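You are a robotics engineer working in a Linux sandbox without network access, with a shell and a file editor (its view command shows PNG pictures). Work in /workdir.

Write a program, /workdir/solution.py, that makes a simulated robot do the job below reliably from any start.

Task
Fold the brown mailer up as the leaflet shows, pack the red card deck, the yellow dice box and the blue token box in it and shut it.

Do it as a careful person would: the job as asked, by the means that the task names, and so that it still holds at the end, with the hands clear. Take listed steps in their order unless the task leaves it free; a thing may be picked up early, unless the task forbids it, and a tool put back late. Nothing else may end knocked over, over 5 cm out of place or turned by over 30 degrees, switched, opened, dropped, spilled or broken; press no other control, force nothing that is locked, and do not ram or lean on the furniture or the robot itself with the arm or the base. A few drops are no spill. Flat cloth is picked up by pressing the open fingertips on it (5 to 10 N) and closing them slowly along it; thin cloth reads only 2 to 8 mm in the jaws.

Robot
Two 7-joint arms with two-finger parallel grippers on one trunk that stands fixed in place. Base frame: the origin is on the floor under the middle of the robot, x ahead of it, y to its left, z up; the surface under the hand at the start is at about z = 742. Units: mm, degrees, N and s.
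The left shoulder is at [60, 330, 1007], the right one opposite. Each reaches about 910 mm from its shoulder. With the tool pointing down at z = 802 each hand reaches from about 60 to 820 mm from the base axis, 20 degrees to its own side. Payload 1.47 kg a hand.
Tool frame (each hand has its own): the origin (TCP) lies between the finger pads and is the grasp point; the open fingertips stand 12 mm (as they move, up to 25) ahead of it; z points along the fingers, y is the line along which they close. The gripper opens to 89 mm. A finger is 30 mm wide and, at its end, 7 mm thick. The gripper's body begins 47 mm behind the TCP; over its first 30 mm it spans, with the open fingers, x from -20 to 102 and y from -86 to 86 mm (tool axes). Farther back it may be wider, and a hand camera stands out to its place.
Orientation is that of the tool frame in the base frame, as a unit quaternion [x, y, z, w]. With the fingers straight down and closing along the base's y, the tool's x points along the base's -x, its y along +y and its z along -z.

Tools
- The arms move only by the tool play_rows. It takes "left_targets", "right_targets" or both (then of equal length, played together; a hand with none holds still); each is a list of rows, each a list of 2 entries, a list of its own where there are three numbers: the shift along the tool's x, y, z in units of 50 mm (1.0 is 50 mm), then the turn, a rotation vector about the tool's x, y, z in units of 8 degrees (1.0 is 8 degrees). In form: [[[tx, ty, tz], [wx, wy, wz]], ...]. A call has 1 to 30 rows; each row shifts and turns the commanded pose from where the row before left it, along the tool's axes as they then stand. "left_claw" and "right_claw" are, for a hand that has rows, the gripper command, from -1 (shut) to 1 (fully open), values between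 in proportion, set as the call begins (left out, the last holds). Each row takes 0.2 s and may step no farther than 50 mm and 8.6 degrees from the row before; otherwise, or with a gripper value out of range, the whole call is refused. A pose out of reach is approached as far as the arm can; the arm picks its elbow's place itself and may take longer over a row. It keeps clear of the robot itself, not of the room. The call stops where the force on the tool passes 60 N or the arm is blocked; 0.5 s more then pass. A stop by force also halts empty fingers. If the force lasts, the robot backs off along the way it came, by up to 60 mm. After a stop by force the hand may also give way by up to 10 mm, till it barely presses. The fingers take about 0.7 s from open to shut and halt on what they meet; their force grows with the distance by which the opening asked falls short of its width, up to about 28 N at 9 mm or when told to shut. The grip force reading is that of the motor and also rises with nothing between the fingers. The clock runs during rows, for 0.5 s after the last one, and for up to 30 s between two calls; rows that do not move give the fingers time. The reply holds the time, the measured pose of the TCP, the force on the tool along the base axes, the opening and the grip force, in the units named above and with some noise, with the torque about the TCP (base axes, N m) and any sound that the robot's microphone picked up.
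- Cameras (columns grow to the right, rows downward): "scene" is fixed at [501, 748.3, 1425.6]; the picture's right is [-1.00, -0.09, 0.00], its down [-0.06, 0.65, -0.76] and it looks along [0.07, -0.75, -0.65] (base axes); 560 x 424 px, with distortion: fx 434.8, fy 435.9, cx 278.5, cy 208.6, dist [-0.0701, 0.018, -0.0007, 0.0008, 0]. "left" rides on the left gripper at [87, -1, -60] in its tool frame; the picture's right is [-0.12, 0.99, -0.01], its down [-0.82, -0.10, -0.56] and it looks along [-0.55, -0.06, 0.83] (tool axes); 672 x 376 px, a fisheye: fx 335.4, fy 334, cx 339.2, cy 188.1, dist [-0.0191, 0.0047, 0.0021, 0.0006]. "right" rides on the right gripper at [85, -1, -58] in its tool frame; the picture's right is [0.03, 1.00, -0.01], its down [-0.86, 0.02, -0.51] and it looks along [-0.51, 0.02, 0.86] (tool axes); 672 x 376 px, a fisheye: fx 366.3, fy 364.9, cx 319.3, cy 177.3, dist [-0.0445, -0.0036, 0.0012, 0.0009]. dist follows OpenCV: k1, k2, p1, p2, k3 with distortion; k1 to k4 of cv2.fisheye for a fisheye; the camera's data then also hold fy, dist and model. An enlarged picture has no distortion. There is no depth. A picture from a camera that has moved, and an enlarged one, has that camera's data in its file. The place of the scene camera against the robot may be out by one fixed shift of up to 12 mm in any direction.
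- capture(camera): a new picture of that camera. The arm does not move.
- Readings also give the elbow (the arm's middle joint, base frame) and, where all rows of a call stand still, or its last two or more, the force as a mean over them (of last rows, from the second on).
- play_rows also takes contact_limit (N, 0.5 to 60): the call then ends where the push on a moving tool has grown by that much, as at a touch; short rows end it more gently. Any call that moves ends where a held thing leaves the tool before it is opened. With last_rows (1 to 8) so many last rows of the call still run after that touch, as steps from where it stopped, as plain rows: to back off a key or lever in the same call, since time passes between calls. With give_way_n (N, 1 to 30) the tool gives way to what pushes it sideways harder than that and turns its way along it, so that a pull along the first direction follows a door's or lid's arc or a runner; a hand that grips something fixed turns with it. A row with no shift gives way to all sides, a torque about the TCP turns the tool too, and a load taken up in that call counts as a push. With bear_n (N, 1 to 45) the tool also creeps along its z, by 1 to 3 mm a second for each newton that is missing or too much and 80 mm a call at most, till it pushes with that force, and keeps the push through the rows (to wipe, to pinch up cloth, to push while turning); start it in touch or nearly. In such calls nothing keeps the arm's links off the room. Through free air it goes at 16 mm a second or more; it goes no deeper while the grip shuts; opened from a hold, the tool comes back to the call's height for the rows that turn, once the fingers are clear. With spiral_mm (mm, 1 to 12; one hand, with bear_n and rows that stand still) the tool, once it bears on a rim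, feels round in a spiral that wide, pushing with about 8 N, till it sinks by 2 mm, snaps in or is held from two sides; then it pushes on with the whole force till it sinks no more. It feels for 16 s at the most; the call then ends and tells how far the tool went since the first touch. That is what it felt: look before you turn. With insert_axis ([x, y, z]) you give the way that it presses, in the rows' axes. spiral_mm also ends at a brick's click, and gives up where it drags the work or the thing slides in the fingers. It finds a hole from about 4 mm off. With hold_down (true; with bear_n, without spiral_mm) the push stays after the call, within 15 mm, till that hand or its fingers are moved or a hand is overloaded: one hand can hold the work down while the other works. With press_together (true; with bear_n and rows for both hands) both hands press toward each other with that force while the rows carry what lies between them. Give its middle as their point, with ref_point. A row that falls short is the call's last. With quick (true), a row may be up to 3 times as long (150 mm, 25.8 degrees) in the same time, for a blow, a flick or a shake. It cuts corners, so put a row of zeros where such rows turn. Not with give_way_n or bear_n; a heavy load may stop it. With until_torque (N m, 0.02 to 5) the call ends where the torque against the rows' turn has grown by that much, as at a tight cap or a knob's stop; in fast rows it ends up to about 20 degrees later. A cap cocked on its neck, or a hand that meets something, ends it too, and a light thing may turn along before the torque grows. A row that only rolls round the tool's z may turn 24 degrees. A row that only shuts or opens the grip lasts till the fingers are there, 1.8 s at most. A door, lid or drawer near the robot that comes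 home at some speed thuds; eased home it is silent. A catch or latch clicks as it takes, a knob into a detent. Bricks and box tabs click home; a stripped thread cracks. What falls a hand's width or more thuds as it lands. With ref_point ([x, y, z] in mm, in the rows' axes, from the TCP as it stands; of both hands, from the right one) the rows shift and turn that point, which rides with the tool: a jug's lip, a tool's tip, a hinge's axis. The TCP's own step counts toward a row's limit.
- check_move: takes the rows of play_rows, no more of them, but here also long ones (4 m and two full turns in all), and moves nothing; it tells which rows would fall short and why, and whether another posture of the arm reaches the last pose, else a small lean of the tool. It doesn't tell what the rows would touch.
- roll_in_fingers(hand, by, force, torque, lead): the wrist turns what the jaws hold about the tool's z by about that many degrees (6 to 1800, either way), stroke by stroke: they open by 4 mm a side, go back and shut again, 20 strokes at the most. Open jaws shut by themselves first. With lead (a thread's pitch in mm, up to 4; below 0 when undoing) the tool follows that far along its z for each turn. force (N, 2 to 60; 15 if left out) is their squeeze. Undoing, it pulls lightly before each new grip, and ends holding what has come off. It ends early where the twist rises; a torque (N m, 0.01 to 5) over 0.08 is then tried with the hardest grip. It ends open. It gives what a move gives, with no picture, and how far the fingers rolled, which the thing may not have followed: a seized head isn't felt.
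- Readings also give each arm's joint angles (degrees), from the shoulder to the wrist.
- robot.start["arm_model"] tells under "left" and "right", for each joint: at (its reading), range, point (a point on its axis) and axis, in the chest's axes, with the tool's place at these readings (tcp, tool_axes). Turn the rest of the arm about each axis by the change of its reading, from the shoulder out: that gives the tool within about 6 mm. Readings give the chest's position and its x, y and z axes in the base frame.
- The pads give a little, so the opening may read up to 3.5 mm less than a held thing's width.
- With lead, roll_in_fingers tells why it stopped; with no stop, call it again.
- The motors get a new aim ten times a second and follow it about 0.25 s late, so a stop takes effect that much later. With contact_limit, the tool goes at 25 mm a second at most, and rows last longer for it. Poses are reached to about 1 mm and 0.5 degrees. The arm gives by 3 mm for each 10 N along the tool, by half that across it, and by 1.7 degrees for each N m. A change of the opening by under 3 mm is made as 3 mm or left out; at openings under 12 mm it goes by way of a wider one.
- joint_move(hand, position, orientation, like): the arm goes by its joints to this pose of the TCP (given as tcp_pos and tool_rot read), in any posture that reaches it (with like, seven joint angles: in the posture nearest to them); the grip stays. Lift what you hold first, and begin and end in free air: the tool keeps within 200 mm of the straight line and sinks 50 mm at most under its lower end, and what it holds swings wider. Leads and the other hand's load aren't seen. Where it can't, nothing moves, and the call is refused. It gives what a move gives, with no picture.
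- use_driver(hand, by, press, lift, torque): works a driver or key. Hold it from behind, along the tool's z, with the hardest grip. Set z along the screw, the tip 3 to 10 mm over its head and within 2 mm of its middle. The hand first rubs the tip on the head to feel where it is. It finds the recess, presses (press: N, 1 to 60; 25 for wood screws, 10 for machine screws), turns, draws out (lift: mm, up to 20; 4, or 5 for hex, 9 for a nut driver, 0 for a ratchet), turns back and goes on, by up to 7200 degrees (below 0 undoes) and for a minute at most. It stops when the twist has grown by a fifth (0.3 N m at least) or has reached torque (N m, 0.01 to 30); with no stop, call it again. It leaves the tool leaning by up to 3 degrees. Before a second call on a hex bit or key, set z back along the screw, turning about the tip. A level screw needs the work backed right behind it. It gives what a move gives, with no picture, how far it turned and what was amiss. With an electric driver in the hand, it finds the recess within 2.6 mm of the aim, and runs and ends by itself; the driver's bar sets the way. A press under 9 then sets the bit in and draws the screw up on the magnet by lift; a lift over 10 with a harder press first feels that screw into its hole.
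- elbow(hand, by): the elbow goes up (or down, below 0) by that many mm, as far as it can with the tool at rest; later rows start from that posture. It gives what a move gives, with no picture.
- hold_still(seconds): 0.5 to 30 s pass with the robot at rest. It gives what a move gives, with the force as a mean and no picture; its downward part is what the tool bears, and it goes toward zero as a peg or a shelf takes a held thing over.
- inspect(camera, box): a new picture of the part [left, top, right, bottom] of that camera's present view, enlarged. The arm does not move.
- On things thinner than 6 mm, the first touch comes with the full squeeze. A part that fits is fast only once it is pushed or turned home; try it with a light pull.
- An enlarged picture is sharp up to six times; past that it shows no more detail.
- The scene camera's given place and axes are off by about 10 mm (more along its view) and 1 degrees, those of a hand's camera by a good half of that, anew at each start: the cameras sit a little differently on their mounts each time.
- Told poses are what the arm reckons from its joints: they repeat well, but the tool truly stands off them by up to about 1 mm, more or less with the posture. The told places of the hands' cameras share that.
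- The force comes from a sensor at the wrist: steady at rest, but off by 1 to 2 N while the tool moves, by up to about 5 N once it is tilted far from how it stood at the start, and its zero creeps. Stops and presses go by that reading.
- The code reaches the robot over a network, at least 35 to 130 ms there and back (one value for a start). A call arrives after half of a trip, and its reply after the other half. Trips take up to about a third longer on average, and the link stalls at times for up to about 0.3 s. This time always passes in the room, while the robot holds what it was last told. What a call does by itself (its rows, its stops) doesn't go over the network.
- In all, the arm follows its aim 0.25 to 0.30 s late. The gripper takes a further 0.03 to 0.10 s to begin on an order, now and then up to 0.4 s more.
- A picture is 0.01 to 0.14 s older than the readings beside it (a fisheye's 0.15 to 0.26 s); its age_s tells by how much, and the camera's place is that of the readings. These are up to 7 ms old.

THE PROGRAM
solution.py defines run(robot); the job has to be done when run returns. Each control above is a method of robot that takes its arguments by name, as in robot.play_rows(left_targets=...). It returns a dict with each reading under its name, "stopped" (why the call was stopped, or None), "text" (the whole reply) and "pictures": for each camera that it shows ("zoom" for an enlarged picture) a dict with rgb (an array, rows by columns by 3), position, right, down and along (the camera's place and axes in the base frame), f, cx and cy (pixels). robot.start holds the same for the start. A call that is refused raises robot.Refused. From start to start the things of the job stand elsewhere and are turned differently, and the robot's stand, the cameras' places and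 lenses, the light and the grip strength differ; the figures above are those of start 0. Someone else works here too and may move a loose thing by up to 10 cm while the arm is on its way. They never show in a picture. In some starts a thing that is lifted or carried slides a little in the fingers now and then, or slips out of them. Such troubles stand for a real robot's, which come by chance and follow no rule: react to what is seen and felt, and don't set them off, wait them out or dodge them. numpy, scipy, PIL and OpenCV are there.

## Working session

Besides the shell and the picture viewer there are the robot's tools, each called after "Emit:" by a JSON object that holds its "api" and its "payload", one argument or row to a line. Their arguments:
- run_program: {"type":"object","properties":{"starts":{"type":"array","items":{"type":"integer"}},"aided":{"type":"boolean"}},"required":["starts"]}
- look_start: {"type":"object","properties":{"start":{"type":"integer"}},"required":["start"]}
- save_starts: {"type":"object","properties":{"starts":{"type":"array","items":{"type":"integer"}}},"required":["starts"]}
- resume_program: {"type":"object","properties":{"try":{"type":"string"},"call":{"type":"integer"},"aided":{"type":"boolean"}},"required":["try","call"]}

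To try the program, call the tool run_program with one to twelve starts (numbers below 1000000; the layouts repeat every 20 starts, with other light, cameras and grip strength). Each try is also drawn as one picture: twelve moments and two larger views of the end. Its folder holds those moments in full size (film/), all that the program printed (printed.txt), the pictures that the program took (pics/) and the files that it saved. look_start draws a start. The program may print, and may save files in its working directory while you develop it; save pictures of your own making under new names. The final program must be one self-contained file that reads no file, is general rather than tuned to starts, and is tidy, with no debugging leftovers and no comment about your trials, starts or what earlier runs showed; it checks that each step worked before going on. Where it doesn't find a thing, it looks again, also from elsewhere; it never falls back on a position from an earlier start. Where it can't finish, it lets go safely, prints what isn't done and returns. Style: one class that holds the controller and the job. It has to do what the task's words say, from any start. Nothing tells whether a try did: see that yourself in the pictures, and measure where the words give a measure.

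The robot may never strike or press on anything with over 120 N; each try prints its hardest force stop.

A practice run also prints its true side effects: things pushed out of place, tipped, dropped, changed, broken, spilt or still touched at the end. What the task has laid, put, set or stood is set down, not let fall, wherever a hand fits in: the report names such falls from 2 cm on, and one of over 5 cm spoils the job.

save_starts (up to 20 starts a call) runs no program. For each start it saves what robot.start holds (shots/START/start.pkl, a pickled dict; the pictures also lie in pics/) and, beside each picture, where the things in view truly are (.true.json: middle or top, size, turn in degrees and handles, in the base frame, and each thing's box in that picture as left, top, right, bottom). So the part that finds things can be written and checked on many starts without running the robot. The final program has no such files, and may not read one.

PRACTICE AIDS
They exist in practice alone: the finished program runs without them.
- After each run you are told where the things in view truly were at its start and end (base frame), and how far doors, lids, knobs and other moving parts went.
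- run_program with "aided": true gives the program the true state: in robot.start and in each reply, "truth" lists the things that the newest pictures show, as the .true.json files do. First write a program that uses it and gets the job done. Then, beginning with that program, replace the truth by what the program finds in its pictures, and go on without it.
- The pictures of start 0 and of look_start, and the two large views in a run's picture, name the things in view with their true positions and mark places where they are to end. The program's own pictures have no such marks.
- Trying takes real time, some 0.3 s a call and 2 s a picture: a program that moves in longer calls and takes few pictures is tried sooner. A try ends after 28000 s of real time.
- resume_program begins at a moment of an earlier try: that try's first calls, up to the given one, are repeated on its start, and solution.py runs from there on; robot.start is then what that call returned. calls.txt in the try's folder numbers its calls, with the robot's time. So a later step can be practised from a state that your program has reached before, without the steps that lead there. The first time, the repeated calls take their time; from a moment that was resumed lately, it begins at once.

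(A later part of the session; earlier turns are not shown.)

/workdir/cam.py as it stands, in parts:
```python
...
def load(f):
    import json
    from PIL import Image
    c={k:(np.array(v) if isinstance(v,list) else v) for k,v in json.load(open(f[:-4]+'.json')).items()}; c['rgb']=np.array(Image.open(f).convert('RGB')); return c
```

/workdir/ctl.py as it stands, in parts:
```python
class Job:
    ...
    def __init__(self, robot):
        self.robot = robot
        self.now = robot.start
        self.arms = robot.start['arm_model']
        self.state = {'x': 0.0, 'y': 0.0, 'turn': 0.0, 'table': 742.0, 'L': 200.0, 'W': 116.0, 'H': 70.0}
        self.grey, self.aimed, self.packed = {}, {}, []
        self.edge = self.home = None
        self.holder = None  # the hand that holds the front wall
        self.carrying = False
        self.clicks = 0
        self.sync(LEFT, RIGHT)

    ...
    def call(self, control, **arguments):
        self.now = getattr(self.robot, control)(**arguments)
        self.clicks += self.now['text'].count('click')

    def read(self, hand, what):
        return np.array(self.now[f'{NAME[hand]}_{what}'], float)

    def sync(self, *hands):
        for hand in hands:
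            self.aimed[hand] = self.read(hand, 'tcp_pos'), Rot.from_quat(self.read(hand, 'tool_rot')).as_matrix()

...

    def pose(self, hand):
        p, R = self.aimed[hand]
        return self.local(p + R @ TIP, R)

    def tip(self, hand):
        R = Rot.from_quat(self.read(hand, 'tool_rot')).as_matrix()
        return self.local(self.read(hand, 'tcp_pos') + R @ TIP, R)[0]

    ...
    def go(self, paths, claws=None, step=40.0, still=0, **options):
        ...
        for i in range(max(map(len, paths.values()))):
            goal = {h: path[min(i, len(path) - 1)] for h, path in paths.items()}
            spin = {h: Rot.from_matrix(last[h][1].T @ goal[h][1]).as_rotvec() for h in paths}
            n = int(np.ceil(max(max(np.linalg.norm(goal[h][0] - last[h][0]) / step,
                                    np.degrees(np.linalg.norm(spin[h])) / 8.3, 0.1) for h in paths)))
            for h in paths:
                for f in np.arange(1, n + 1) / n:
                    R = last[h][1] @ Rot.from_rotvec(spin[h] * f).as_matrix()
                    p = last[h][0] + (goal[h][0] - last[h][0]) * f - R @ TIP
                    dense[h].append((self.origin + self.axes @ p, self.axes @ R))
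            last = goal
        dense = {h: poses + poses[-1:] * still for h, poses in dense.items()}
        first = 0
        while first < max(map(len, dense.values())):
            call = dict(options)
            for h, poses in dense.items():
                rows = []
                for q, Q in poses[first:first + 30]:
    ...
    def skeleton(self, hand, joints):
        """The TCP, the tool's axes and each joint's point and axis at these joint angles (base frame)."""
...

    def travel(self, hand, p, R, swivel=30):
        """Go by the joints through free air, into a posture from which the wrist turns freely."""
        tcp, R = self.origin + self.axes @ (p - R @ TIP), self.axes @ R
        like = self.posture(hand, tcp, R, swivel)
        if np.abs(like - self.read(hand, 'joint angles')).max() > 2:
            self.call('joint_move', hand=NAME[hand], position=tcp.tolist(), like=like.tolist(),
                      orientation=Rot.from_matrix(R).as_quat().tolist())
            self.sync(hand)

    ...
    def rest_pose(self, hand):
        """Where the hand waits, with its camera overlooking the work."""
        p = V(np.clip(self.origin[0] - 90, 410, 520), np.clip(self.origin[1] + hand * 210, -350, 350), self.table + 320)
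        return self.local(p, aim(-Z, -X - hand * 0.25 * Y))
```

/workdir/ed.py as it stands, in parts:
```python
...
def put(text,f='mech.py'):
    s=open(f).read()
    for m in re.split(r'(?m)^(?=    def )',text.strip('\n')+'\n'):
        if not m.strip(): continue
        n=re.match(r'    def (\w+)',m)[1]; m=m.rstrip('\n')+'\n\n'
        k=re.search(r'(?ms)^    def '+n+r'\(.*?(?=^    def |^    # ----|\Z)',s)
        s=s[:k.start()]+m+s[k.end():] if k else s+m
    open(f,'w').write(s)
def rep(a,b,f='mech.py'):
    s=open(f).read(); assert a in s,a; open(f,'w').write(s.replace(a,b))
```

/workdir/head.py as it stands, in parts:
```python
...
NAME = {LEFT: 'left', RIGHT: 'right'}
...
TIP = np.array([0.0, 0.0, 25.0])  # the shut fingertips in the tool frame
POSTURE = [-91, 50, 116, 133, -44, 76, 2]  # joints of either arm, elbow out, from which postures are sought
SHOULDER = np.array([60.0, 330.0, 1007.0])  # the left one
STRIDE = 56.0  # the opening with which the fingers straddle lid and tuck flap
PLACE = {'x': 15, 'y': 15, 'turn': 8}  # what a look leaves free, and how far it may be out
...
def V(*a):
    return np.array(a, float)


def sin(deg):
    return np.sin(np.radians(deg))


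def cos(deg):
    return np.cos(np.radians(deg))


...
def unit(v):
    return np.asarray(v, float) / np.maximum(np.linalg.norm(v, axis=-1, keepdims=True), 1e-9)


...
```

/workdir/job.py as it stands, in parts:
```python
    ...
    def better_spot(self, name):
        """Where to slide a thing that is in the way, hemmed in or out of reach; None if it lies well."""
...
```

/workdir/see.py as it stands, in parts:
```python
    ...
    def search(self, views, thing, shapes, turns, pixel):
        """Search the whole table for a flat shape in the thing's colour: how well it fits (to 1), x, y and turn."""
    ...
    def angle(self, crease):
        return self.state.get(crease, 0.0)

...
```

```bash
cd /workdir && cat mock.py kin.py ed.py
```

```text
"""Kinematic mock over the layouts: python3 mock.py "range(20)" [threshold scale]"""
import pickle,sys,inspect,build
from kin import Arm
from t1 import truth,trueH
exec(build.source())
np.set_printoptions(precision=0,suppress=True,linewidth=200)
EDG=pickle.load(open('edges.pkl','rb')); C,B=130,270
DIS={0:[(525,-495,C),(675,-525,B)],1:[(816,370,B),(675,-615,C)],2:[(750,600,C),(660,-540,B)],3:[(945,240,B),(540,-750,B),(411,-677,C)],4:[(810,-470,B),(714,-470,B),(457,-413,C)],5:[(750,660,B),(585,-510,B)],6:[(990,120,C),(570,-760,B)],7:[(615,615,B)],8:[(675,-650,B),(585,-660,B),(397,-588,B)],9:[(576,480,C),(810,-510,B)],10:[(900,-700,C)],11:[(816,486,C),(825,-534,C),(615,-600,B),(516,-600,B)],12:[(600,570,B),(675,-591,C)],13:[(1000,-400,C)],14:[(720,630,B),(750,-570,B)],15:[(840,444,B)],16:[(690,-690,B),(465,-744,B)],17:[(604,-327,C)],18:[(870,-444,C)],19:[(684,294,C),(810,195,C)]}
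def seg(a,b,r0,r1,d=30): return span((*a,r0),(*b,r1),d)
def gap(A,B): return (np.linalg.norm(A[:,None,:3]-B[None,:,:3],axis=2)-A[:,None,3]-B[None,:,3]).min()
GB={}
def swivel(h,P):
    u=unit(P[4]-P[1]); up=unit(Z-u*u[2]); e=P[3]-P[1]
    return np.degrees(np.arctan2(e@np.cross(up,u)*(1 if h=='left' else -1),e@up))
def card_gap(job,S):
    P=(S[:,:3]-job.origin)@job.axes; best=(1e3,'')
    for name,(c,n) in folded(job.state).items():
        if c[:,2].max()<8: continue
        e=np.roll(c,-1,0)-c; d=P[:,None]-c; t=((d*e).sum(2)/(e*e).sum(1)).clip(0,1); edge=np.linalg.norm(d-t[...,None]*e,axis=2).min(1)
        w=(d*np.cross(n,e)).sum(2); ins=(w>=0).all(1)|(w<=0).all(1); g=np.where(ins,np.abs(d[:,0]@n),edge)-S[:,3]-1.5; best=min(best,(g.min(),f'{name} r{S[g.argmin(),3]:.0f}'))
    return best
class Mock:
    class Refused(Exception): pass
    def __init__(s,k):
        st=pickle.load(open(f'shots/{k}/start.pkl','rb')); s.k=k; s.A={h:Arm(st['arm_model'][h]) for h in('left','right')}
        s.q={h:a.q0.copy() for h,a in s.A.items()}; s.g={h:89. for h in s.A}; s.t=0; s.log={}; s.cmd={h:a.fk(a.q0)[:2] for h,a in s.A.items()}; s.start=dict(s.reply(),arm_model=st['arm_model']); s.S={}
    def reply(s):
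        r={'stopped':None,'text':'','time':s.t,'chest position':[0,0,1007]}
        for h,(p,R) in s.cmd.items(): r.update({h+'_tcp_pos':p,h+'_tool_rot':Rot.from_matrix(R).as_quat(),h+'_contact_force':np.random.randn(3)*9,h+'_opening':s.g[h]+3,h+'_joint angles':s.q[h],h+'_elbow':s.A[h].fk(s.q[h])[2][3]})
        return r
    def spheres(s,h):
        p,R,P,A=s.A[h].fk(s.q[h]); g=round(s.g[h]); G=GB.setdefault(g,gripper_balls(g)) if g not in GB else GB[g]; G=np.hstack([G[:,:3]@R.T+p,G[:,3:]])
        k=P[4]+A[4]*240*np.sign((P[3]-P[4])@A[4])
        return np.vstack([G,seg(P[3],k,55,45),seg(k,P[4],42,45),seg(P[4],P[6]-R[:,2]*((P[6]-P[4])@R[:,2]),50,45)]),P
    def check(s,err,kind):
        j=s.job; f=sys._getframe(2); names=[]
        while f.f_code.co_name in('call','go','move','travel','rest','grip','bear','elbow'): names.append(f.f_code.co_name); f=f.f_back
        where=(s.step,f.f_lineno-OFF,f.f_code.co_name+'.'+names[-1])
        def note(key,v,info=''): s.log[where+(key,)]=min(s.log.get(where+(key,),(1e3,'')),(round(float(v)),info))
        for h in s.A:
            if h in err or h not in s.S: s.S[h]=s.spheres(h)
        big=lambda a:a[a[:,3]>4.9]
        note('arms',gap(big(s.S['left'][0]),big(s.S['right'][0]))-15)
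        for h in err:
            q=s.q[h]; a,P=s.S[h]; c=h[0].upper(); m=np.minimum(q-s.A[h].lim[:,0],s.A[h].lim[:,1]-q)
            note(c+'err',3-err[h]*300); note(c+'lim',m.min()-6,f'J{m.argmin()+1}')
            note(c+'body',min((np.hypot(np.maximum(a[:,0]-162,0),np.maximum(np.abs(a[:,2]-725)-15,0))-a[:,3]).min(),gap(np.vstack([big(a[:-20]),a[-5:]]),np.vstack([seg(P[0]-[0,0,260],P[0],60,60),seg(P[0],P[2],55,50)])))-20)
            note(c+'tab',(a[a[:,3]>8.5,2]-a[a[:,3]>8.5,3]).min()-j.table-8)
            note(c+'wall',min((a[:,1]-a[:,3]).min(),P[2][1]-48)-min(-605,j.home[1]-600)-25)
            note(c+'dis',min((np.hypot(np.maximum(np.hypot(a[:,0]-x,a[:,1]-y)-50,0),np.maximum(a[:,2]-j.table-z,0))-a[:,3]).min() for x,y,z in DIS[s.k])-20)
            if kind=='rows': note(c+'sing',min(abs(q[1])-6,abs(q[5])-12,q[3]-25),f'{q[[1,3,5]]}')
            if kind=='joint': g=card_gap(j,a); note(c+'card',g[0]-20,g[1])
            elif 'move' in names and j.holder!={'L':1,'R':-1}[c]: g=card_gap(j,a[a[:,3]>5.5]); note(c+'card',g[0]-3,g[1])
    def play_rows(s,**k):
        hs=[h for h in s.A if h+'_targets' in k]
        for h in hs:
            if h+'_claw' in k: s.g[h]=(k[h+'_claw']+1)*44.5
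        for i in range(len(k[hs[0]+'_targets'])):
            err={}
            for h in hs:
                t,w=map(np.array,k[h+'_targets'][i]); p,R=s.cmd[h]
                assert np.linalg.norm(t)<=1.0001 and np.linalg.norm(w)*8<=8.6,(t,w)
                s.cmd[h]=(p+R@t*50,R@Rot.from_rotvec(w*8,degrees=True).as_matrix())
                if np.abs([t,w]).max()>1e-4: s.q[h],err[h]=s.A[h].ik(s.q[h],*s.cmd[h])
            s.t+=.2
            if err: s.check(err,'rows')
        s.t+=.6; return s.reply()
    def joint_move(s,hand,position,orientation,like):
        s.cmd[hand]=(V(*position),Rot.from_quat(orientation).as_matrix()); q,e=s.A[hand].ik(like,*s.cmd[hand],n=60); s.t+=1+np.abs(q-s.q[hand]).max()/40
        for s.q[hand] in np.linspace(s.q[hand],q,9)[1:]: s.check({hand:e},'joint')
        return s.reply()
    def elbow(s,hand,by):
        a=s.A[hand]; z0=a.fk(s.q[hand])[2][3][2]
        for i in range(200):
            p,R,P,A=a.fk(s.q[hand]); d=z0+by-P[3][2]
            if abs(d)<3: break
            n=np.linalg.svd(np.vstack([np.cross(A,p-P).T/300,A.T]))[2][-1]; dz=a.fk(s.q[hand]+n)[2][3][2]-P[3][2]
            s.q[hand],e=a.ik(s.q[hand]+n*np.sign(dz*d)*1.5,*s.cmd[hand])
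        s.t+=2; return s.reply()
    def hold_still(s,seconds): s.t+=seconds; return s.reply()
OFF=sum(len(open(f+'.py').readlines()) for f in('head','ctl','see'))
class M(Job):
    def survey(s):
        T=truth(s.robot.k); m=T[MAILER]; s.state.update(x=m['centre'][0],y=m['centre'][1],turn=m['yaw']+90,table=m['centre'][2]-1.5,L=m['size'][0],W=m['size'][1],H=trueH(T)); s.home=s.origin; s.edge=EDG[s.robot.k]; s.slid=[]
        for n in ITEMS: s.state.update({(n,i):v for i,v in zip([*PLACE,'floor',*'LWH'],[*T[n]['centre'][:2],T[n]['yaw'],0,*T[n]['size']])})
        s.go({h:s.pose(h) for h in NAME},dict.fromkeys(NAME,0)); s.rest(1,-1)
    def look(s,*a,**k): s.robot.t+=2
    def find_items(s): s.robot.t+=3
    def rep(s,*a): pass
    rep_items=capture=pictures=rep
    def fit(s,*a): return 0
    def still_there(s,*a): return True
    def slide(s,name,spot):
        s.slid.append(f"{name[:3]}{V(s.state[name,'x'],s.state[name,'y'])}>{spot[:2]}@{s.robot.step}"); Job.slide(s,name,spot); s.state[name,'x'],s.state[name,'y']=spot[:2]
def one(k):
    r=Mock(k); s=r.job=M(r)
    for i,(what,step) in enumerate(s.steps()):
        r.step=' '.join(what.split()[2:4])
        if i<=LAST:
            try: step()
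            except RuntimeError as e: print(k,what,e)
    return k,r.log,r.t,s.slid
if __name__=='__main__':
    from multiprocessing import Pool
    LAST=int(sys.argv[2]) if len(sys.argv)>2 else 99; out={}
    for k,log,t,slid in Pool(2).map(one,eval(sys.argv[1])):
        if len(sys.argv)>3: print(k,round(t),*slid)
        for w,v in log.items():
            if v[0]<0: out.setdefault(w[1:],[]).append((v[0],k,v[1]))
    for w in sorted(out):
        v=sorted(out[w]); ks=list(dict.fromkeys(k for _,k,_ in v)); print(*w,v[0][0],v[0][2],f'n={len(ks)}',ks[:6])
import numpy as np, pickle
from scipy.spatial.transform import Rotation as Rot
class Arm:
    def __init__(s,m,chest=(0,0,1007.)):
        s.q0=np.array(m['at']); s.lim=np.array(m['range']); s.P=np.array(m['point'])+chest
        s.A=np.array(m['axis']); s.A/=np.linalg.norm(s.A,axis=1)[:,None]
        s.tcp=np.array(m['tcp'])+chest; s.R=Rot.from_matrix(np.array(m['tool_axes']).T).as_matrix()
    def fk(s,q):
        Rs=Rot.from_rotvec(s.A*np.radians(q-s.q0)[:,None]).as_matrix(); R=np.eye(3); t=np.zeros(3); P=[];A=[]
        for i in range(7):
            P.append(R@s.P[i]+t); A.append(R@s.A[i]); R=R@Rs[i]; t=P[-1]-R@s.P[i]
        return R@s.tcp+t,R@s.R,np.array(P),np.array(A)
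    def ik(s,q,p,R,n=20):
        q=np.array(q,float)
        for _ in range(n):
            a,B,P,A=s.fk(q); e=np.r_[(p-a)/300,Rot.from_matrix(R@B.T).as_rotvec()]
            if np.abs(e).max()<1e-3: break
            J=np.vstack([np.cross(A,a-P).T/300,A.T]); d=J.T@np.linalg.solve(J@J.T+1e-3*np.eye(6),e)
            q=np.clip(q+np.degrees(d)*min(1,.4/np.abs(d).max()),s.lim[:,0],s.lim[:,1])
        return q,np.abs(e).max()
if __name__=='__main__':
    np.set_printoptions(precision=1,suppress=True)
    st=pickle.load(open('shots/1/start.pkl','rb'))
    for h,seq in (('left',[[27.1,-1.0,-10.9,113.0,-0.2,68.1,-165.8],[25.9,2.7,-10.1,121.3,0.6,56.1,-76.8],[22.8,17.7,-1.7,126,0.8,36.1,-161.7]]),('right',[[175.6,-57.3,-104.4,29.3,-47.7,130,-144.7],[127.1,-61.9,-96,126.7,-78.1,66.5,-106.2]])):
        a=Arm(st['arm_model'][h]); q=a.q0; print(h,q)
        for t in seq:
            p0,R0,_,_=a.fk(q); p1,R1,P,_=a.fk(np.array(t)); w=Rot.from_matrix(R0.T@R1).as_rotvec()
            for f in np.linspace(0,1,20): q,e=a.ik(q,p0+(p1-p0)*f,R0@Rot.from_rotvec(w*f).as_matrix())
            print(q,t,P[3]); q=np.array(t)
        print(a.fk(np.array([20,20,0,90,0,70,0.]))[:3])
"""ed.sub(file, name, text): replace method(s) by name; text may hold several methods"""
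import re
def put(text,f='mech.py'):
    s=open(f).read()
    for m in re.split(r'(?m)^(?=    def )',text.strip('\n')+'\n'):
        if not m.strip(): continue
        n=re.match(r'    def (\w+)',m)[1]; m=m.rstrip('\n')+'\n\n'
        k=re.search(r'(?ms)^    def '+n+r'\(.*?(?=^    def |^    # ----|\Z)',s)
        s=s[:k.start()]+m+s[k.end():] if k else s+m
    open(f,'w').write(s)
def rep(a,b,f='mech.py'):
    s=open(f).read(); assert a in s,a; open(f,'w').write(s.replace(a,b))
```

```bash
cd /workdir && time OMP_NUM_THREADS=1 python3 mock.py "range(20)" 99 v
```

```text
0 686 red[476. 301.]>[395. 395.]@front and blu[ 754. -122.]>[ 720. -235.]@front and
1 640
2 648
3 720 blu[826.  52.]>[690. 140.]@front and yel[ 468. -482.]>[ 450. -545.]@front and red[ 626. -414.]>[ 645. -470.]@front and blu[690. 140.]>[650. 240.]@red card
4 646
5 672 yel[ 654. -205.]>[ 680. -225.]@red card
6 726 yel[788.  15.]>[690. 140.]@front and red[ 525. -533.]>[ 510. -570.]@front and blu[ 556. -422.]>[ 660. -520.]@front and yel[690. 140.]>[535. 245.]@red card
7 687 yel[624. 408.]>[625. 440.]@front and blu[774. -74.]>[ 720. -355.]@front and
8 660 red[682. 248.]>[705. 260.]@front and
9 665 yel[ 515. -329.]>[ 515. -375.]@front and
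10 662 blu[ 625. -348.]>[ 660. -390.]@red card
11 668 yel[ 849. -301.]>[ 520. -345.]@front and
12 674 blu[ 638. -293.]>[ 690. -225.]@red card
13 660 red[ 532. -316.]>[ 530. -350.]@red card
14 642
15 705 blu[766. 222.]>[710. 220.]@front and red[ 657. -430.]>[ 675. -450.]@front and yel[ 475. -411.]>[ 390. -495.]@front and
16 682 yel[ 532. -520.]>[ 575. -525.]@front and red[664. 124.]>[695. 150.]@red card
17 722 blu[ 657. -134.]>[ 685. -150.]@front and yel[832.  37.]>[ 720. -310.]@front and red[739. 499.]>[700. 490.]@front and blu[ 685. -150.]>[ 585. -250.]@red card
18 660 yel[ 573. -216.]>[ 555. -245.]@red card
19 686 red[ 524. -528.]>[ 515. -570.]@front and yel[637. 132.]>[605. 240.]@red card
167 slide.go Ldis -11  n=1 [19]
167 slide.go Lsing -7 [ 40. 108.   5.] n=1 [3]
167 slide.go Rdis -56  n=1 [17]
167 slide.go Rsing -12 [ 27. 127.   0.] n=2 [11, 17]
171 slide.move Ldis -8  n=1 [19]
171 slide.move Lsing -6 [ -0. 125.  52.] n=2 [6, 3]
171 slide.move Rdis -40  n=1 [17]
171 slide.move Rerr -31  n=1 [11]
171 slide.move Rlim -6 J5 n=1 [11]
171 slide.move Rsing -10 [ 50. 110.   2.] n=2 [17, 11]
191 pin.move Rcard -5 front wall r10 n=9 [1, 11, 14, 17, 9, 10]
191 pin.move Rsing -2 [  4. 140.  40.] n=3 [15, 6, 16]
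207 hold_front.move Lsing -3 [ 30. 138.   9.] n=3 [16, 15, 19]
207 hold_front.move Rcard -13 right lid wing r9 n=12 [1, 11, 14, 17, 9, 18]
207 hold_front.move Rsing -1 [ 25. 156.  11.] n=1 [8]
208 hold_front.go Lsing -6 [ 34. 133.   6.] n=5 [15, 16, 6, 19, 3]
208 hold_front.go Rsing -7 [ 26. 155.   5.] n=5 [8, 14, 7, 13, 15]
209 hold_front.go Lsing -7 [ 32. 136.   5.] n=7 [16, 15, 19, 6, 3, 8]
209 hold_front.go Rsing -7 [ 26. 155.   5.] n=6 [8, 14, 2, 7, 13, 15]
218 let_go.move Rcard -11 right lid wing r10 n=10 [1, 11, 14, 17, 9, 18]
227 bring.move Lsing -6 [-0. 97. 83.] n=5 [3, 16, 6, 15, 19]
227 bring.move Rsing -6 [ 0. 98. 82.] n=8 [18, 4, 17, 5, 2, 7]
257 drag.move Lsing -6 [  0. 140.  40.] n=1 [5]
288 front_wall.travel Llim -3 J4 n=3 [14, 5, 4]
289 front_wall.move Llim -1 J4 n=2 [5, 14]
289 front_wall.move Ltab -5  n=20 [0, 1, 2, 3, 4, 5]
290 front_wall.go Ltab -5  n=20 [0, 1, 2, 3, 4, 5]
320 start_back_wall.move Ldis -5  n=1 [19]
320 start_back_wall.move Rsing -5 [ 46. 143.   7.] n=4 [5, 7, 4, 14]
323 start_back_wall.go Rsing -5 [ 43. 143.   7.] n=4 [7, 5, 4, 14]
331 start_back_wall.move Rsing -3 [ -3. 141.  43.] n=1 [6]
383 ear.move Lcard -18 left lid wing r15 n=20 [6, 7, 8, 19, 0, 4]
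383 ear.move Lsing -12 [ 37. 142.  -0.] n=20 [3, 6, 0, 8, 10, 12]
383 ear.move Rcard -18 right lid wing r15 n=20 [6, 7, 8, 19, 0, 4]
383 ear.move Rsing -12 [ 34. 158.   0.] n=20 [0, 7, 9, 13, 18, 4]
384 ear.go Lsing -12 [ 34. 154.   0.] n=20 [0, 1, 3, 6, 9, 10]
384 ear.go Rsing -12 [ 34. 154.  -0.] n=20 [0, 2, 4, 5, 7, 8]
390 ear.go Lsing -10 [ 32. 129.   2.] n=20 [8, 9, 13, 0, 2, 1]
390 ear.go Rsing -10 [ 32. 127.   2.] n=20 [2, 8, 9, 13, 0, 14]
393 ear.move Lsing -4 [ 36. 130.   8.] n=11 [9, 16, 19, 1, 6, 8]
393 ear.move Rsing -4 [ 36. 130.   8.] n=7 [2, 7, 14, 4, 5, 13]
418 raise_side.travel Llim -1 J7 n=3 [5, 14, 18]
418 raise_side.travel Rlim -2 J7 n=3 [16, 1, 19]
419 raise_side.move Llim -5 J7 n=8 [5, 14, 4, 7, 17, 18]
419 raise_side.move Rlim -6 J7 n=11 [16, 1, 19, 6, 15, 3]
421 raise_side.move Llim -3 J7 n=7 [5, 14, 17, 4, 7, 18]
421 raise_side.move Lsing -2 [ 45. 132.  10.] n=2 [15, 19]
421 raise_side.move Rlim -4 J7 n=8 [16, 1, 19, 6, 15, 3]
421 raise_side.move Rsing -1 [ 45. 133.  11.] n=1 [4]
424 raise_side.go Llim -3 J7 n=6 [14, 4, 5, 7, 17, 18]
424 raise_side.go Lsing -1 [ 44. 132.  11.] n=1 [15]
424 raise_side.go Rlim -3 J7 n=7 [16, 1, 15, 19, 3, 6]
426 raise_side.go Llim -5 J7 n=4 [5, 14, 4, 7]
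426 raise_side.go Rlim -6 J7 n=4 [16, 15, 1, 19]
426 raise_side.go Rsing -2 [  4. 133.  45.] n=1 [16]
428 raise_side.move Llim -6 J7 n=6 [5, 4, 14, 7, 18, 17]
428 raise_side.move Rlim -6 J7 n=8 [16, 15, 1, 6, 10, 19]
452 roll.move Llim -5 J7 n=4 [4, 5, 7, 14]
452 roll.move Rlim -4 J7 n=3 [15, 16, 6]
452 roll.move Rwall -12  n=6 [14, 2, 5, 18, 7, 13]
453 roll.go Llim -2 J7 n=3 [4, 5, 7]
453 roll.go Rlim -2 J7 n=2 [16, 15]
454 roll.move Lsing -3 [  3. 131.  48.] n=3 [5, 4, 14]
454 roll.move Rsing -4 [  2. 130.  49.] n=1 [16]
471 roll.move Lsing -5 [ -1. 126.  54.] n=3 [4, 7, 14]
471 roll.move Rsing -5 [  1. 127.  53.] n=1 [15]
479 side_wall.rest Llim -1 J7 n=1 [5]
479 side_wall.rest Rlim -1 J7 n=1 [16]
498 pack.move Rlim -6 J3 n=2 [8, 14]
498 pack.move Rsing -6 [  0. 111.  69.] n=3 [8, 1, 12]
499 pack.rest Rlim -2 J3 n=2 [8, 14]
511 take.travel Rlim -10 J7 n=3 [3, 19, 1]
512 take.move Ldis -24  n=1 [19]
512 take.move Rdis -24  n=1 [17]
512 take.move Rerr -13  n=1 [14]
512 take.move Rlim -6 J7 n=4 [3, 14, 19, 1]
512 take.move Rsing -5 [ -1. 138.  42.] n=1 [14]
517 take.move Ldis -31  n=1 [19]
517 take.move Rdis -32  n=2 [17, 3]
517 take.move Rerr -36  n=1 [14]
517 take.move Rlim -6 J7 n=2 [14, 3]
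517 take.move Rsing -5 [ -1. 150.  30.] n=3 [15, 8, 16]
518 take.go Ldis -31  n=1 [19]
518 take.go Lsing -6 [ -0. 155.  24.] n=1 [0]
518 take.go Rdis -38  n=2 [17, 3]
518 take.go Rerr -21  n=1 [14]
518 take.go Rlim -6 J3 n=1 [14]
518 take.go Rsing -3 [ -3. 150.  29.] n=2 [15, 8]
536 lay_in.go Ldis -30  n=1 [19]
536 lay_in.go Llim -5 J7 n=1 [0]
536 lay_in.go Lsing -5 [ -1. 149.  30.] n=1 [0]
536 lay_in.go Rdis -40  n=1 [17]
536 lay_in.go Rerr -48  n=4 [8, 16, 15, 14]
536 lay_in.go Rlim -6 J1 n=6 [8, 12, 14, 15, 16, 1]
536 lay_in.go Rsing -6 [ -0. 139.  41.] n=4 [8, 15, 12, 16]
536 lay_in.go Rwall -43  n=3 [0, 7, 2]
545 lay_in.go Rlim -6 J3 n=2 [14, 8]
546 lay_in.go Rlim -6 J3 n=2 [8, 14]
551 lay_in.move Rlim -6 J3 n=2 [8, 14]
610 crease_flap.go Lsing -7 [ 92. 126.   5.] n=5 [6, 19, 15, 16, 3]
613 crease_flap.go Lsing -6 [ 90. 126.   6.] n=5 [6, 19, 15, 16, 3]
644 tuck.go Lerr -34  n=5 [15, 16, 19, 3, 6]
644 tuck.go Llim -6 J7 n=7 [3, 6, 15, 16, 19, 1]
644 tuck.go Lsing -4 [ 95. 121.   8.] n=3 [6, 15, 19]
646 tuck.go Llim -6 J7 n=5 [16, 3, 19, 15, 6]
646 tuck.go Lsing -4 [ 94. 121.   8.] n=3 [6, 15, 19]
647 tuck.go Lsing -3 [ 92. 121.   9.] n=3 [6, 15, 19]
652 tuck.move Lsing -8 [ 85. 125.   4.] n=3 [6, 15, 19]
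real	0m52.448s
user	1m35.060s
sys	0m0.280s
```

```bash
cd /workdir && ls old runs | head -80; cat sw.py; grep -n "def ear" -A32 old/mech_v1.py | head -120
```

```text
old:
build.py
ctl.py
ctl_v1.py
dev.py
e1.py
e2.py
e3.py
edge.py
geo.py
lib.py
mech.py
mech_v1.py
mock.py
scan.py

runs:
002_start8
003_start1
004_start1
005_start1
006_start1
007_start1
008_start1
009_start1
010_start1
011_start1
012_start1
013_start1
014_start13
015_start1
016_start13
017_start13
018_start13
019_start13
020_start13
021_start13
022_start13
023_start13
024_start13
025_start13
026_start13
027_start13
028_start13
029_start13
030_start13
031_start13
032_start13
033_start13
034_start13
035_start13
036_start13
037_start13
038_start13
039_start13
040_start17
040_start5
040_start6
040_start9
041_start0
041_start11
041_start17
041_start3
041_start6
import mock,numpy as np,sys
from mock import *
def sweep(h,p,R):
    a=ARM[h]; out={}
    q0=np.array([-91,50,116,133,-44,76,2.]); p0,R0=a.fk(q0)[:2]; w=Rot.from_matrix(R@R0.T).as_rotvec()
    for f in np.linspace(0,1,12): q0,e=a.ik(q0,p0+(p-p0)*f,Rot.from_rotvec(w*f).as_matrix()@R0)
    if e>.01: return out
    for sg in(1,-1):
        q=q0.copy()
        for i in range(90):
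            pp,RR,P,A=a.fk(q); s=swivel(h,P); out[s]=(q.copy(),P.copy())
            if not -25<s<130: break
            n=np.linalg.svd(np.vstack([np.cross(A,pp-P).T/300,A.T]))[2][-1]; d=swivel(h,a.fk(q+n)[2])-s
            q,e=a.ik(q+n*np.sign(d)*sg*7,p,R)
            if e>.01 or abs(swivel(h,a.fk(q)[2])-s)<.02: break
    return out
def ok(h,q,P): return np.minimum(q-ARM[h].lim[:,0],ARM[h].lim[:,1]-q).min()>8 and min(P[3][1],P[4][1],P[2][1]+10)>-515 and abs(q[5])>20 and abs(q[1])>10
if __name__=='__main__':
  for pl in eval(sys.argv[1]):
    s,g=make(*pl); V,X,Y,Z,lean,aim=[g[k] for k in'V X Y Z lean aim'.split()]; h=-1
    K=dict(hold=(V(-57,-45,48),lean(h,Y,out=30)),earF=s.ear_arc(h,-1,-60),earB=s.ear_arc(h,1,155),side14=(s.side_arc(h,14)[0]-30*Y,s.side_arc(h,14)[1]),roll=s.roll_arc(h,-40,54),w88=(V(60,-190,124),lean(h,Y,out=88)),w60=(V(60,-190,124),lean(h,Y,out=60)),steady=(V(-5,-94,78),lean(h,-X,out=50)),look=(V(-70,-200,320),aim(-Z,-X)))
    o=[]
    for n,(p,R) in K.items():
        r=sweep('right',s.origin+s.axes@(p-R@g['TIP']),s.axes@R); good=[k for k,v in r.items() if ok('right',*v)]
        o.append(f"{n} {min(good):3.0f}..{max(good):3.0f}" if good else f"{n}     none")
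    print(f'{str(pl):16s}',' | '.join(o))
133:    def ear_arc(self, hand, end, a):
134-        out = np.interp(a, [50, 120], [45, 20])
135-        R = lean(hand, -X, out=out, near=np.interp(a, [30, 90], [0, 12]) if end > 0 else 0)
136-        length = 0.45 * self.W
137-        along = hand * cos(a) * Y - end * sin(a) * X
138-        hinge = V(end * self.W / 2, hand * (self.L / 2 - 3.3), 14)
139-        if a < 0:  # bent backwards, it is drawn round by its free edge
140-            return hinge + length * along + V(end * 15.5, hand * (a / 5 - 16), 0), R
141-        normal = end * cos(a) * X + hand * sin(a) * Y
142-        clear = 1.5 + 14 * abs(normal @ R[:, 0]) + 7 * abs(normal @ R[:, 1])
143-        return hinge + (length - 16) * along + clear * normal, R
144-
145:    def ear(self, hand, end, far=155):
146-        p, R = self.ear_arc(hand, end, -60)
147-        p += end * 6 * X
148-        self.move({hand: [(p + V(0, hand * 110, 70), R), (p + hand * 70 * Y, R), (p, R)]}, {hand: 0})
149-        self.rep('-60', hand)
150-        self.go({hand: [self.ear_arc(hand, end, a) for a in span(-60, 30, 10)]}, still=2)
151-        self.rep('30', hand)
152-        self.go({hand: [self.ear_arc(hand, end, a) for a in span(38, far, 8)]})
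153-        self.wait(5)
154-        self.rep('far', hand)
155-        p, R = self.ear_arc(hand, end, 70)
156-        self.move({hand: [self.ear_arc(hand, end, a) for a in span(far, 70, 15)] + [(p + V(0, hand * 60, 60), R)]})
157-        self.rep('free', hand)
158-
159-    def side_arc(self, hand, a):
160-        R = lean(hand, -X, out=np.interp(a, [35, 85], [45, 0]))
161-        up = np.interp(a, [30, 45], [18, 0])
162-        r = 2 * self.H + 6 - 18 + up
163-        p = V(-5, hand * (self.L / 2 + r * cos(a) + 1.5 * sin(a)), 1.5 + r * sin(a) - 1.5 * cos(a))
164-        return p + R @ V(0, hand * 7, up), R
165-
166-    def roll_arc(self, hand, b, opening):
167-        r = np.interp(b, [60, 180], [30, 38])
168-        inboard = 6.7 * sin(b / 2) + r * sin(b) - 1.5 * cos(b)
169-        z = self.H + 1.5 + 6.7 * cos(b / 2) + r * cos(b) + 1.5 * sin(b)
170-        return V(-5, hand * (self.L / 2 - inboard + opening / 2), z - setback(opening)), aim(-Z, -X)
171-
172-    def side_wall(self, hand):
173-        other = -hand
174-        p, R = self.side_arc(hand, 14)
175-        held = self.pose(other)
176-        self.move({hand: [(p + V(0, hand * 30, 60), R), (p + hand * 30 * Y, R)], other: self.shifted(other, 55 * Z)}, {hand: 0}, step=25)
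177-        self.move({hand: (p, R)})
```

```bash
cd /workdir
python3 - <<'E'
import pickle
st=pickle.load(open('shots/1/start.pkl','rb')); print(st['arm_model']['left']['range'],st['arm_model']['right']['range'])
from ed import put,rep
put('''
    def follow(self, hand, joints, pose, swivel=None):
        """The joints with which the arm gets to a pose, moving least or swinging its elbow out by an angle.

        Also how much room it keeps on the way: to its joints' ends, to a stretched or locked posture, to the side.
        """
        tcp, R = self.world(*pose)
        first, start = self.skeleton(hand, joints)[:2]
        spin, room = Rot.from_matrix(R @ start.T).as_rotvec(), []
        low, high = np.transpose(self.arms[NAME[hand]]['range'])
        n = 15 if swivel is not None else int(max(np.linalg.norm(tcp - first) / 40, np.linalg.norm(spin) / 0.15)) + 1
        for f in np.minimum(np.arange(1, 1.6 * n + 1) / n, 1):
            p, Q, points, axes = self.skeleton(hand, joints)
            miss = np.r_[(first + f * (tcp - first) - p) / 300, cv2.Rodrigues(cv2.Rodrigues(f * spin)[0] @ start @ Q.T)[0][:, 0]]
            J = np.vstack([np.cross(axes, p - points).T / 300, axes.T])
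            room.append(min(*(joints - low), *(high - joints), 150 * np.linalg.svd(J, compute_uv=False)[-1],
                            (points[3:5, 1].min() - min(self.home[1], 0) + ELBOW_ROOM) / 2))
            if swivel is not None:
                reach = unit(points[4] - points[1])
                out = hand * unit(np.cross(Z, reach))
                swing = cos(swivel) * out - sin(swivel) * hand * np.cross(reach, out)
                miss = np.r_[miss, -f * ((points[3] - points[1]) @ swing) / 400]
                J = np.vstack([J, np.cross(axes, points[3] - points) @ swing * (np.arange(7) < 3) / 400])
            joints = joints + np.degrees(J.T @ np.linalg.solve(J @ J.T + 2e-3 * np.eye(len(J)), miss))
        return joints, (min(room) if swivel is None else room[-1]) - 1000 * np.abs(miss[:6]).max()

    def plan(self, hand, path, swivel=30):
        """The posture for a path's first pose from which the arm follows the rest best: (its merit, its joints)."""
        found = []
        for change in (0, 12, -12, 24, -24, 36, -40, -60):
            like, least = joints, _ = self.follow(hand, V(*POSTURE), path[0], swivel + change)
            for pose in path[1:]:
                joints, room = self.follow(hand, joints, pose)
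                least = min(least, room)
            found.append((min(least, 15) - abs(change) / 10, like.tolist()))
            if least > 15:
                break
        return max(found)

    def travel(self, hand, pose, then=(), swivel=30):
        """Go by the joints through free air, into a posture that suits the poses to come."""
        like = self.plan(hand, [pose, *then], swivel)[1]
        if np.abs(like - self.read(hand, 'joint angles')).max() > 2:
            tcp, R = self.world(*pose)
            self.call('joint_move', hand=NAME[hand], position=tcp.tolist(), like=like,
                      orientation=Rot.from_matrix(R).as_quat().tolist())
            self.sync(hand)

    def local(self, p, R):
        return self.axes.T @ (p - self.origin), self.axes.T @ R

    def rest(self, *hands):
        for hand in sorted(hands, key=lambda h: -h * self.origin[1]):
            p, R = self.rest_pose(hand)
            if np.linalg.norm(self.tip(hand) - p) > 25 or np.abs(self.pose(hand)[1] - R).max() > 0.1:
                self.travel(hand, (p, R))
''','ctl.py')
import re
s=open('ctl.py').read()
s=re.sub(r'(?ms)^    def posture\(.*?(?=^    def )','',s)
# order: follow, plan before travel
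def cut(n):
    global s
    k=re.search(r'(?ms)^    def '+n+r'\(.*?(?=^    def |\Z)',s); s=s[:k.start()]+s[k.end():]; return k[0]
f=cut('follow')+cut('plan')
s=s.replace('    def travel(',f+'    def travel(')
s=s.replace('''    def pose(self, hand):''','''    def world(self, p, R):
        """The TCP and the tool's axes in the base frame."""
        return self.origin + self.axes @ (p - R @ TIP), self.axes @ R

    def pose(self, hand):''')
s=s.replace('''                    p = last[h][0] + (goal[h][0] - last[h][0]) * f - R @ TIP
                    dense[h].append((self.origin + self.axes @ p, self.axes @ R))''','''                    dense[h].append(self.world(last[h][0] + (goal[h][0] - last[h][0]) * f, R))''')
s=s.replace("self.edge = self.home = None","self.edge, self.home = None, self.origin")
open('ctl.py','w').write(s)
rep("STRIDE = 56.0","ELBOW_ROOM = 540.0  # how far to the right of robot and work the elbow may go\nSTRIDE = 56.0",'head.py')
E
grep -n "travel(" job.py see.py
```

```text
[[-175.0, 175.0], [-116.0, 118.0], [-175.0, 175.0], [-3.0, 181.0], [-175.0, 175.0], [-95.0, 178.0], [-175.0, 175.0]] [[-175.0, 175.0], [-116.0, 118.0], [-175.0, 175.0], [-3.0, 181.0], [-175.0, 175.0], [-95.0, 178.0], [-175.0, 175.0]]
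job.py:21:                    self.travel(hand, *self.local(p + self.table * Z, R))
job.py:30:            self.travel(hand, 110 * Z, R)
job.py:129:                self.travel(hand, *self.local(V(600, hand * 330, self.table + 330), lean(hand, -hand * Y, out=20)))
job.py:161:        self.travel(hand, p + 300 * Z - 100 * sin(tilt) * self.axes.T @ unit(away), R)
job.py:206:            self.travel(hand, p - 90 * R[:, 2] - 25 * X, R)
job.py:247:            self.travel(hand, p + 120 * Z, R)
job.py:285:        self.travel(RIGHT, V(x, -45, 130), R)
job.py:288:        self.travel(LEFT, p + V(-14, 20, 110), R, 60)
job.py:319:        self.travel(LEFT, q + V(-20, 45, 140), Q, 45)
job.py:339:            self.travel(LEFT, p + V(0, 70, 60), R, 45)
job.py:342:        self.travel(RIGHT, V(15, y, 110), R)
job.py:399:        self.travel(hand, V(0, p[1] + hand * 120, 110), R)
job.py:418:        self.travel(hand, p + V(0, hand * 20, 110), R)
job.py:511:        self.travel(hand, p + 280 * Z - 30 * X, R)
job.py:569:            self.travel(hand, p + V(-10, hand * 65, 70), R, 20)
job.py:592:        self.travel(hand, p + V(-20, hand * 70, 90), R)
job.py:606:        self.travel(LEFT, p + V(0, 90, 40), R, 50)
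```

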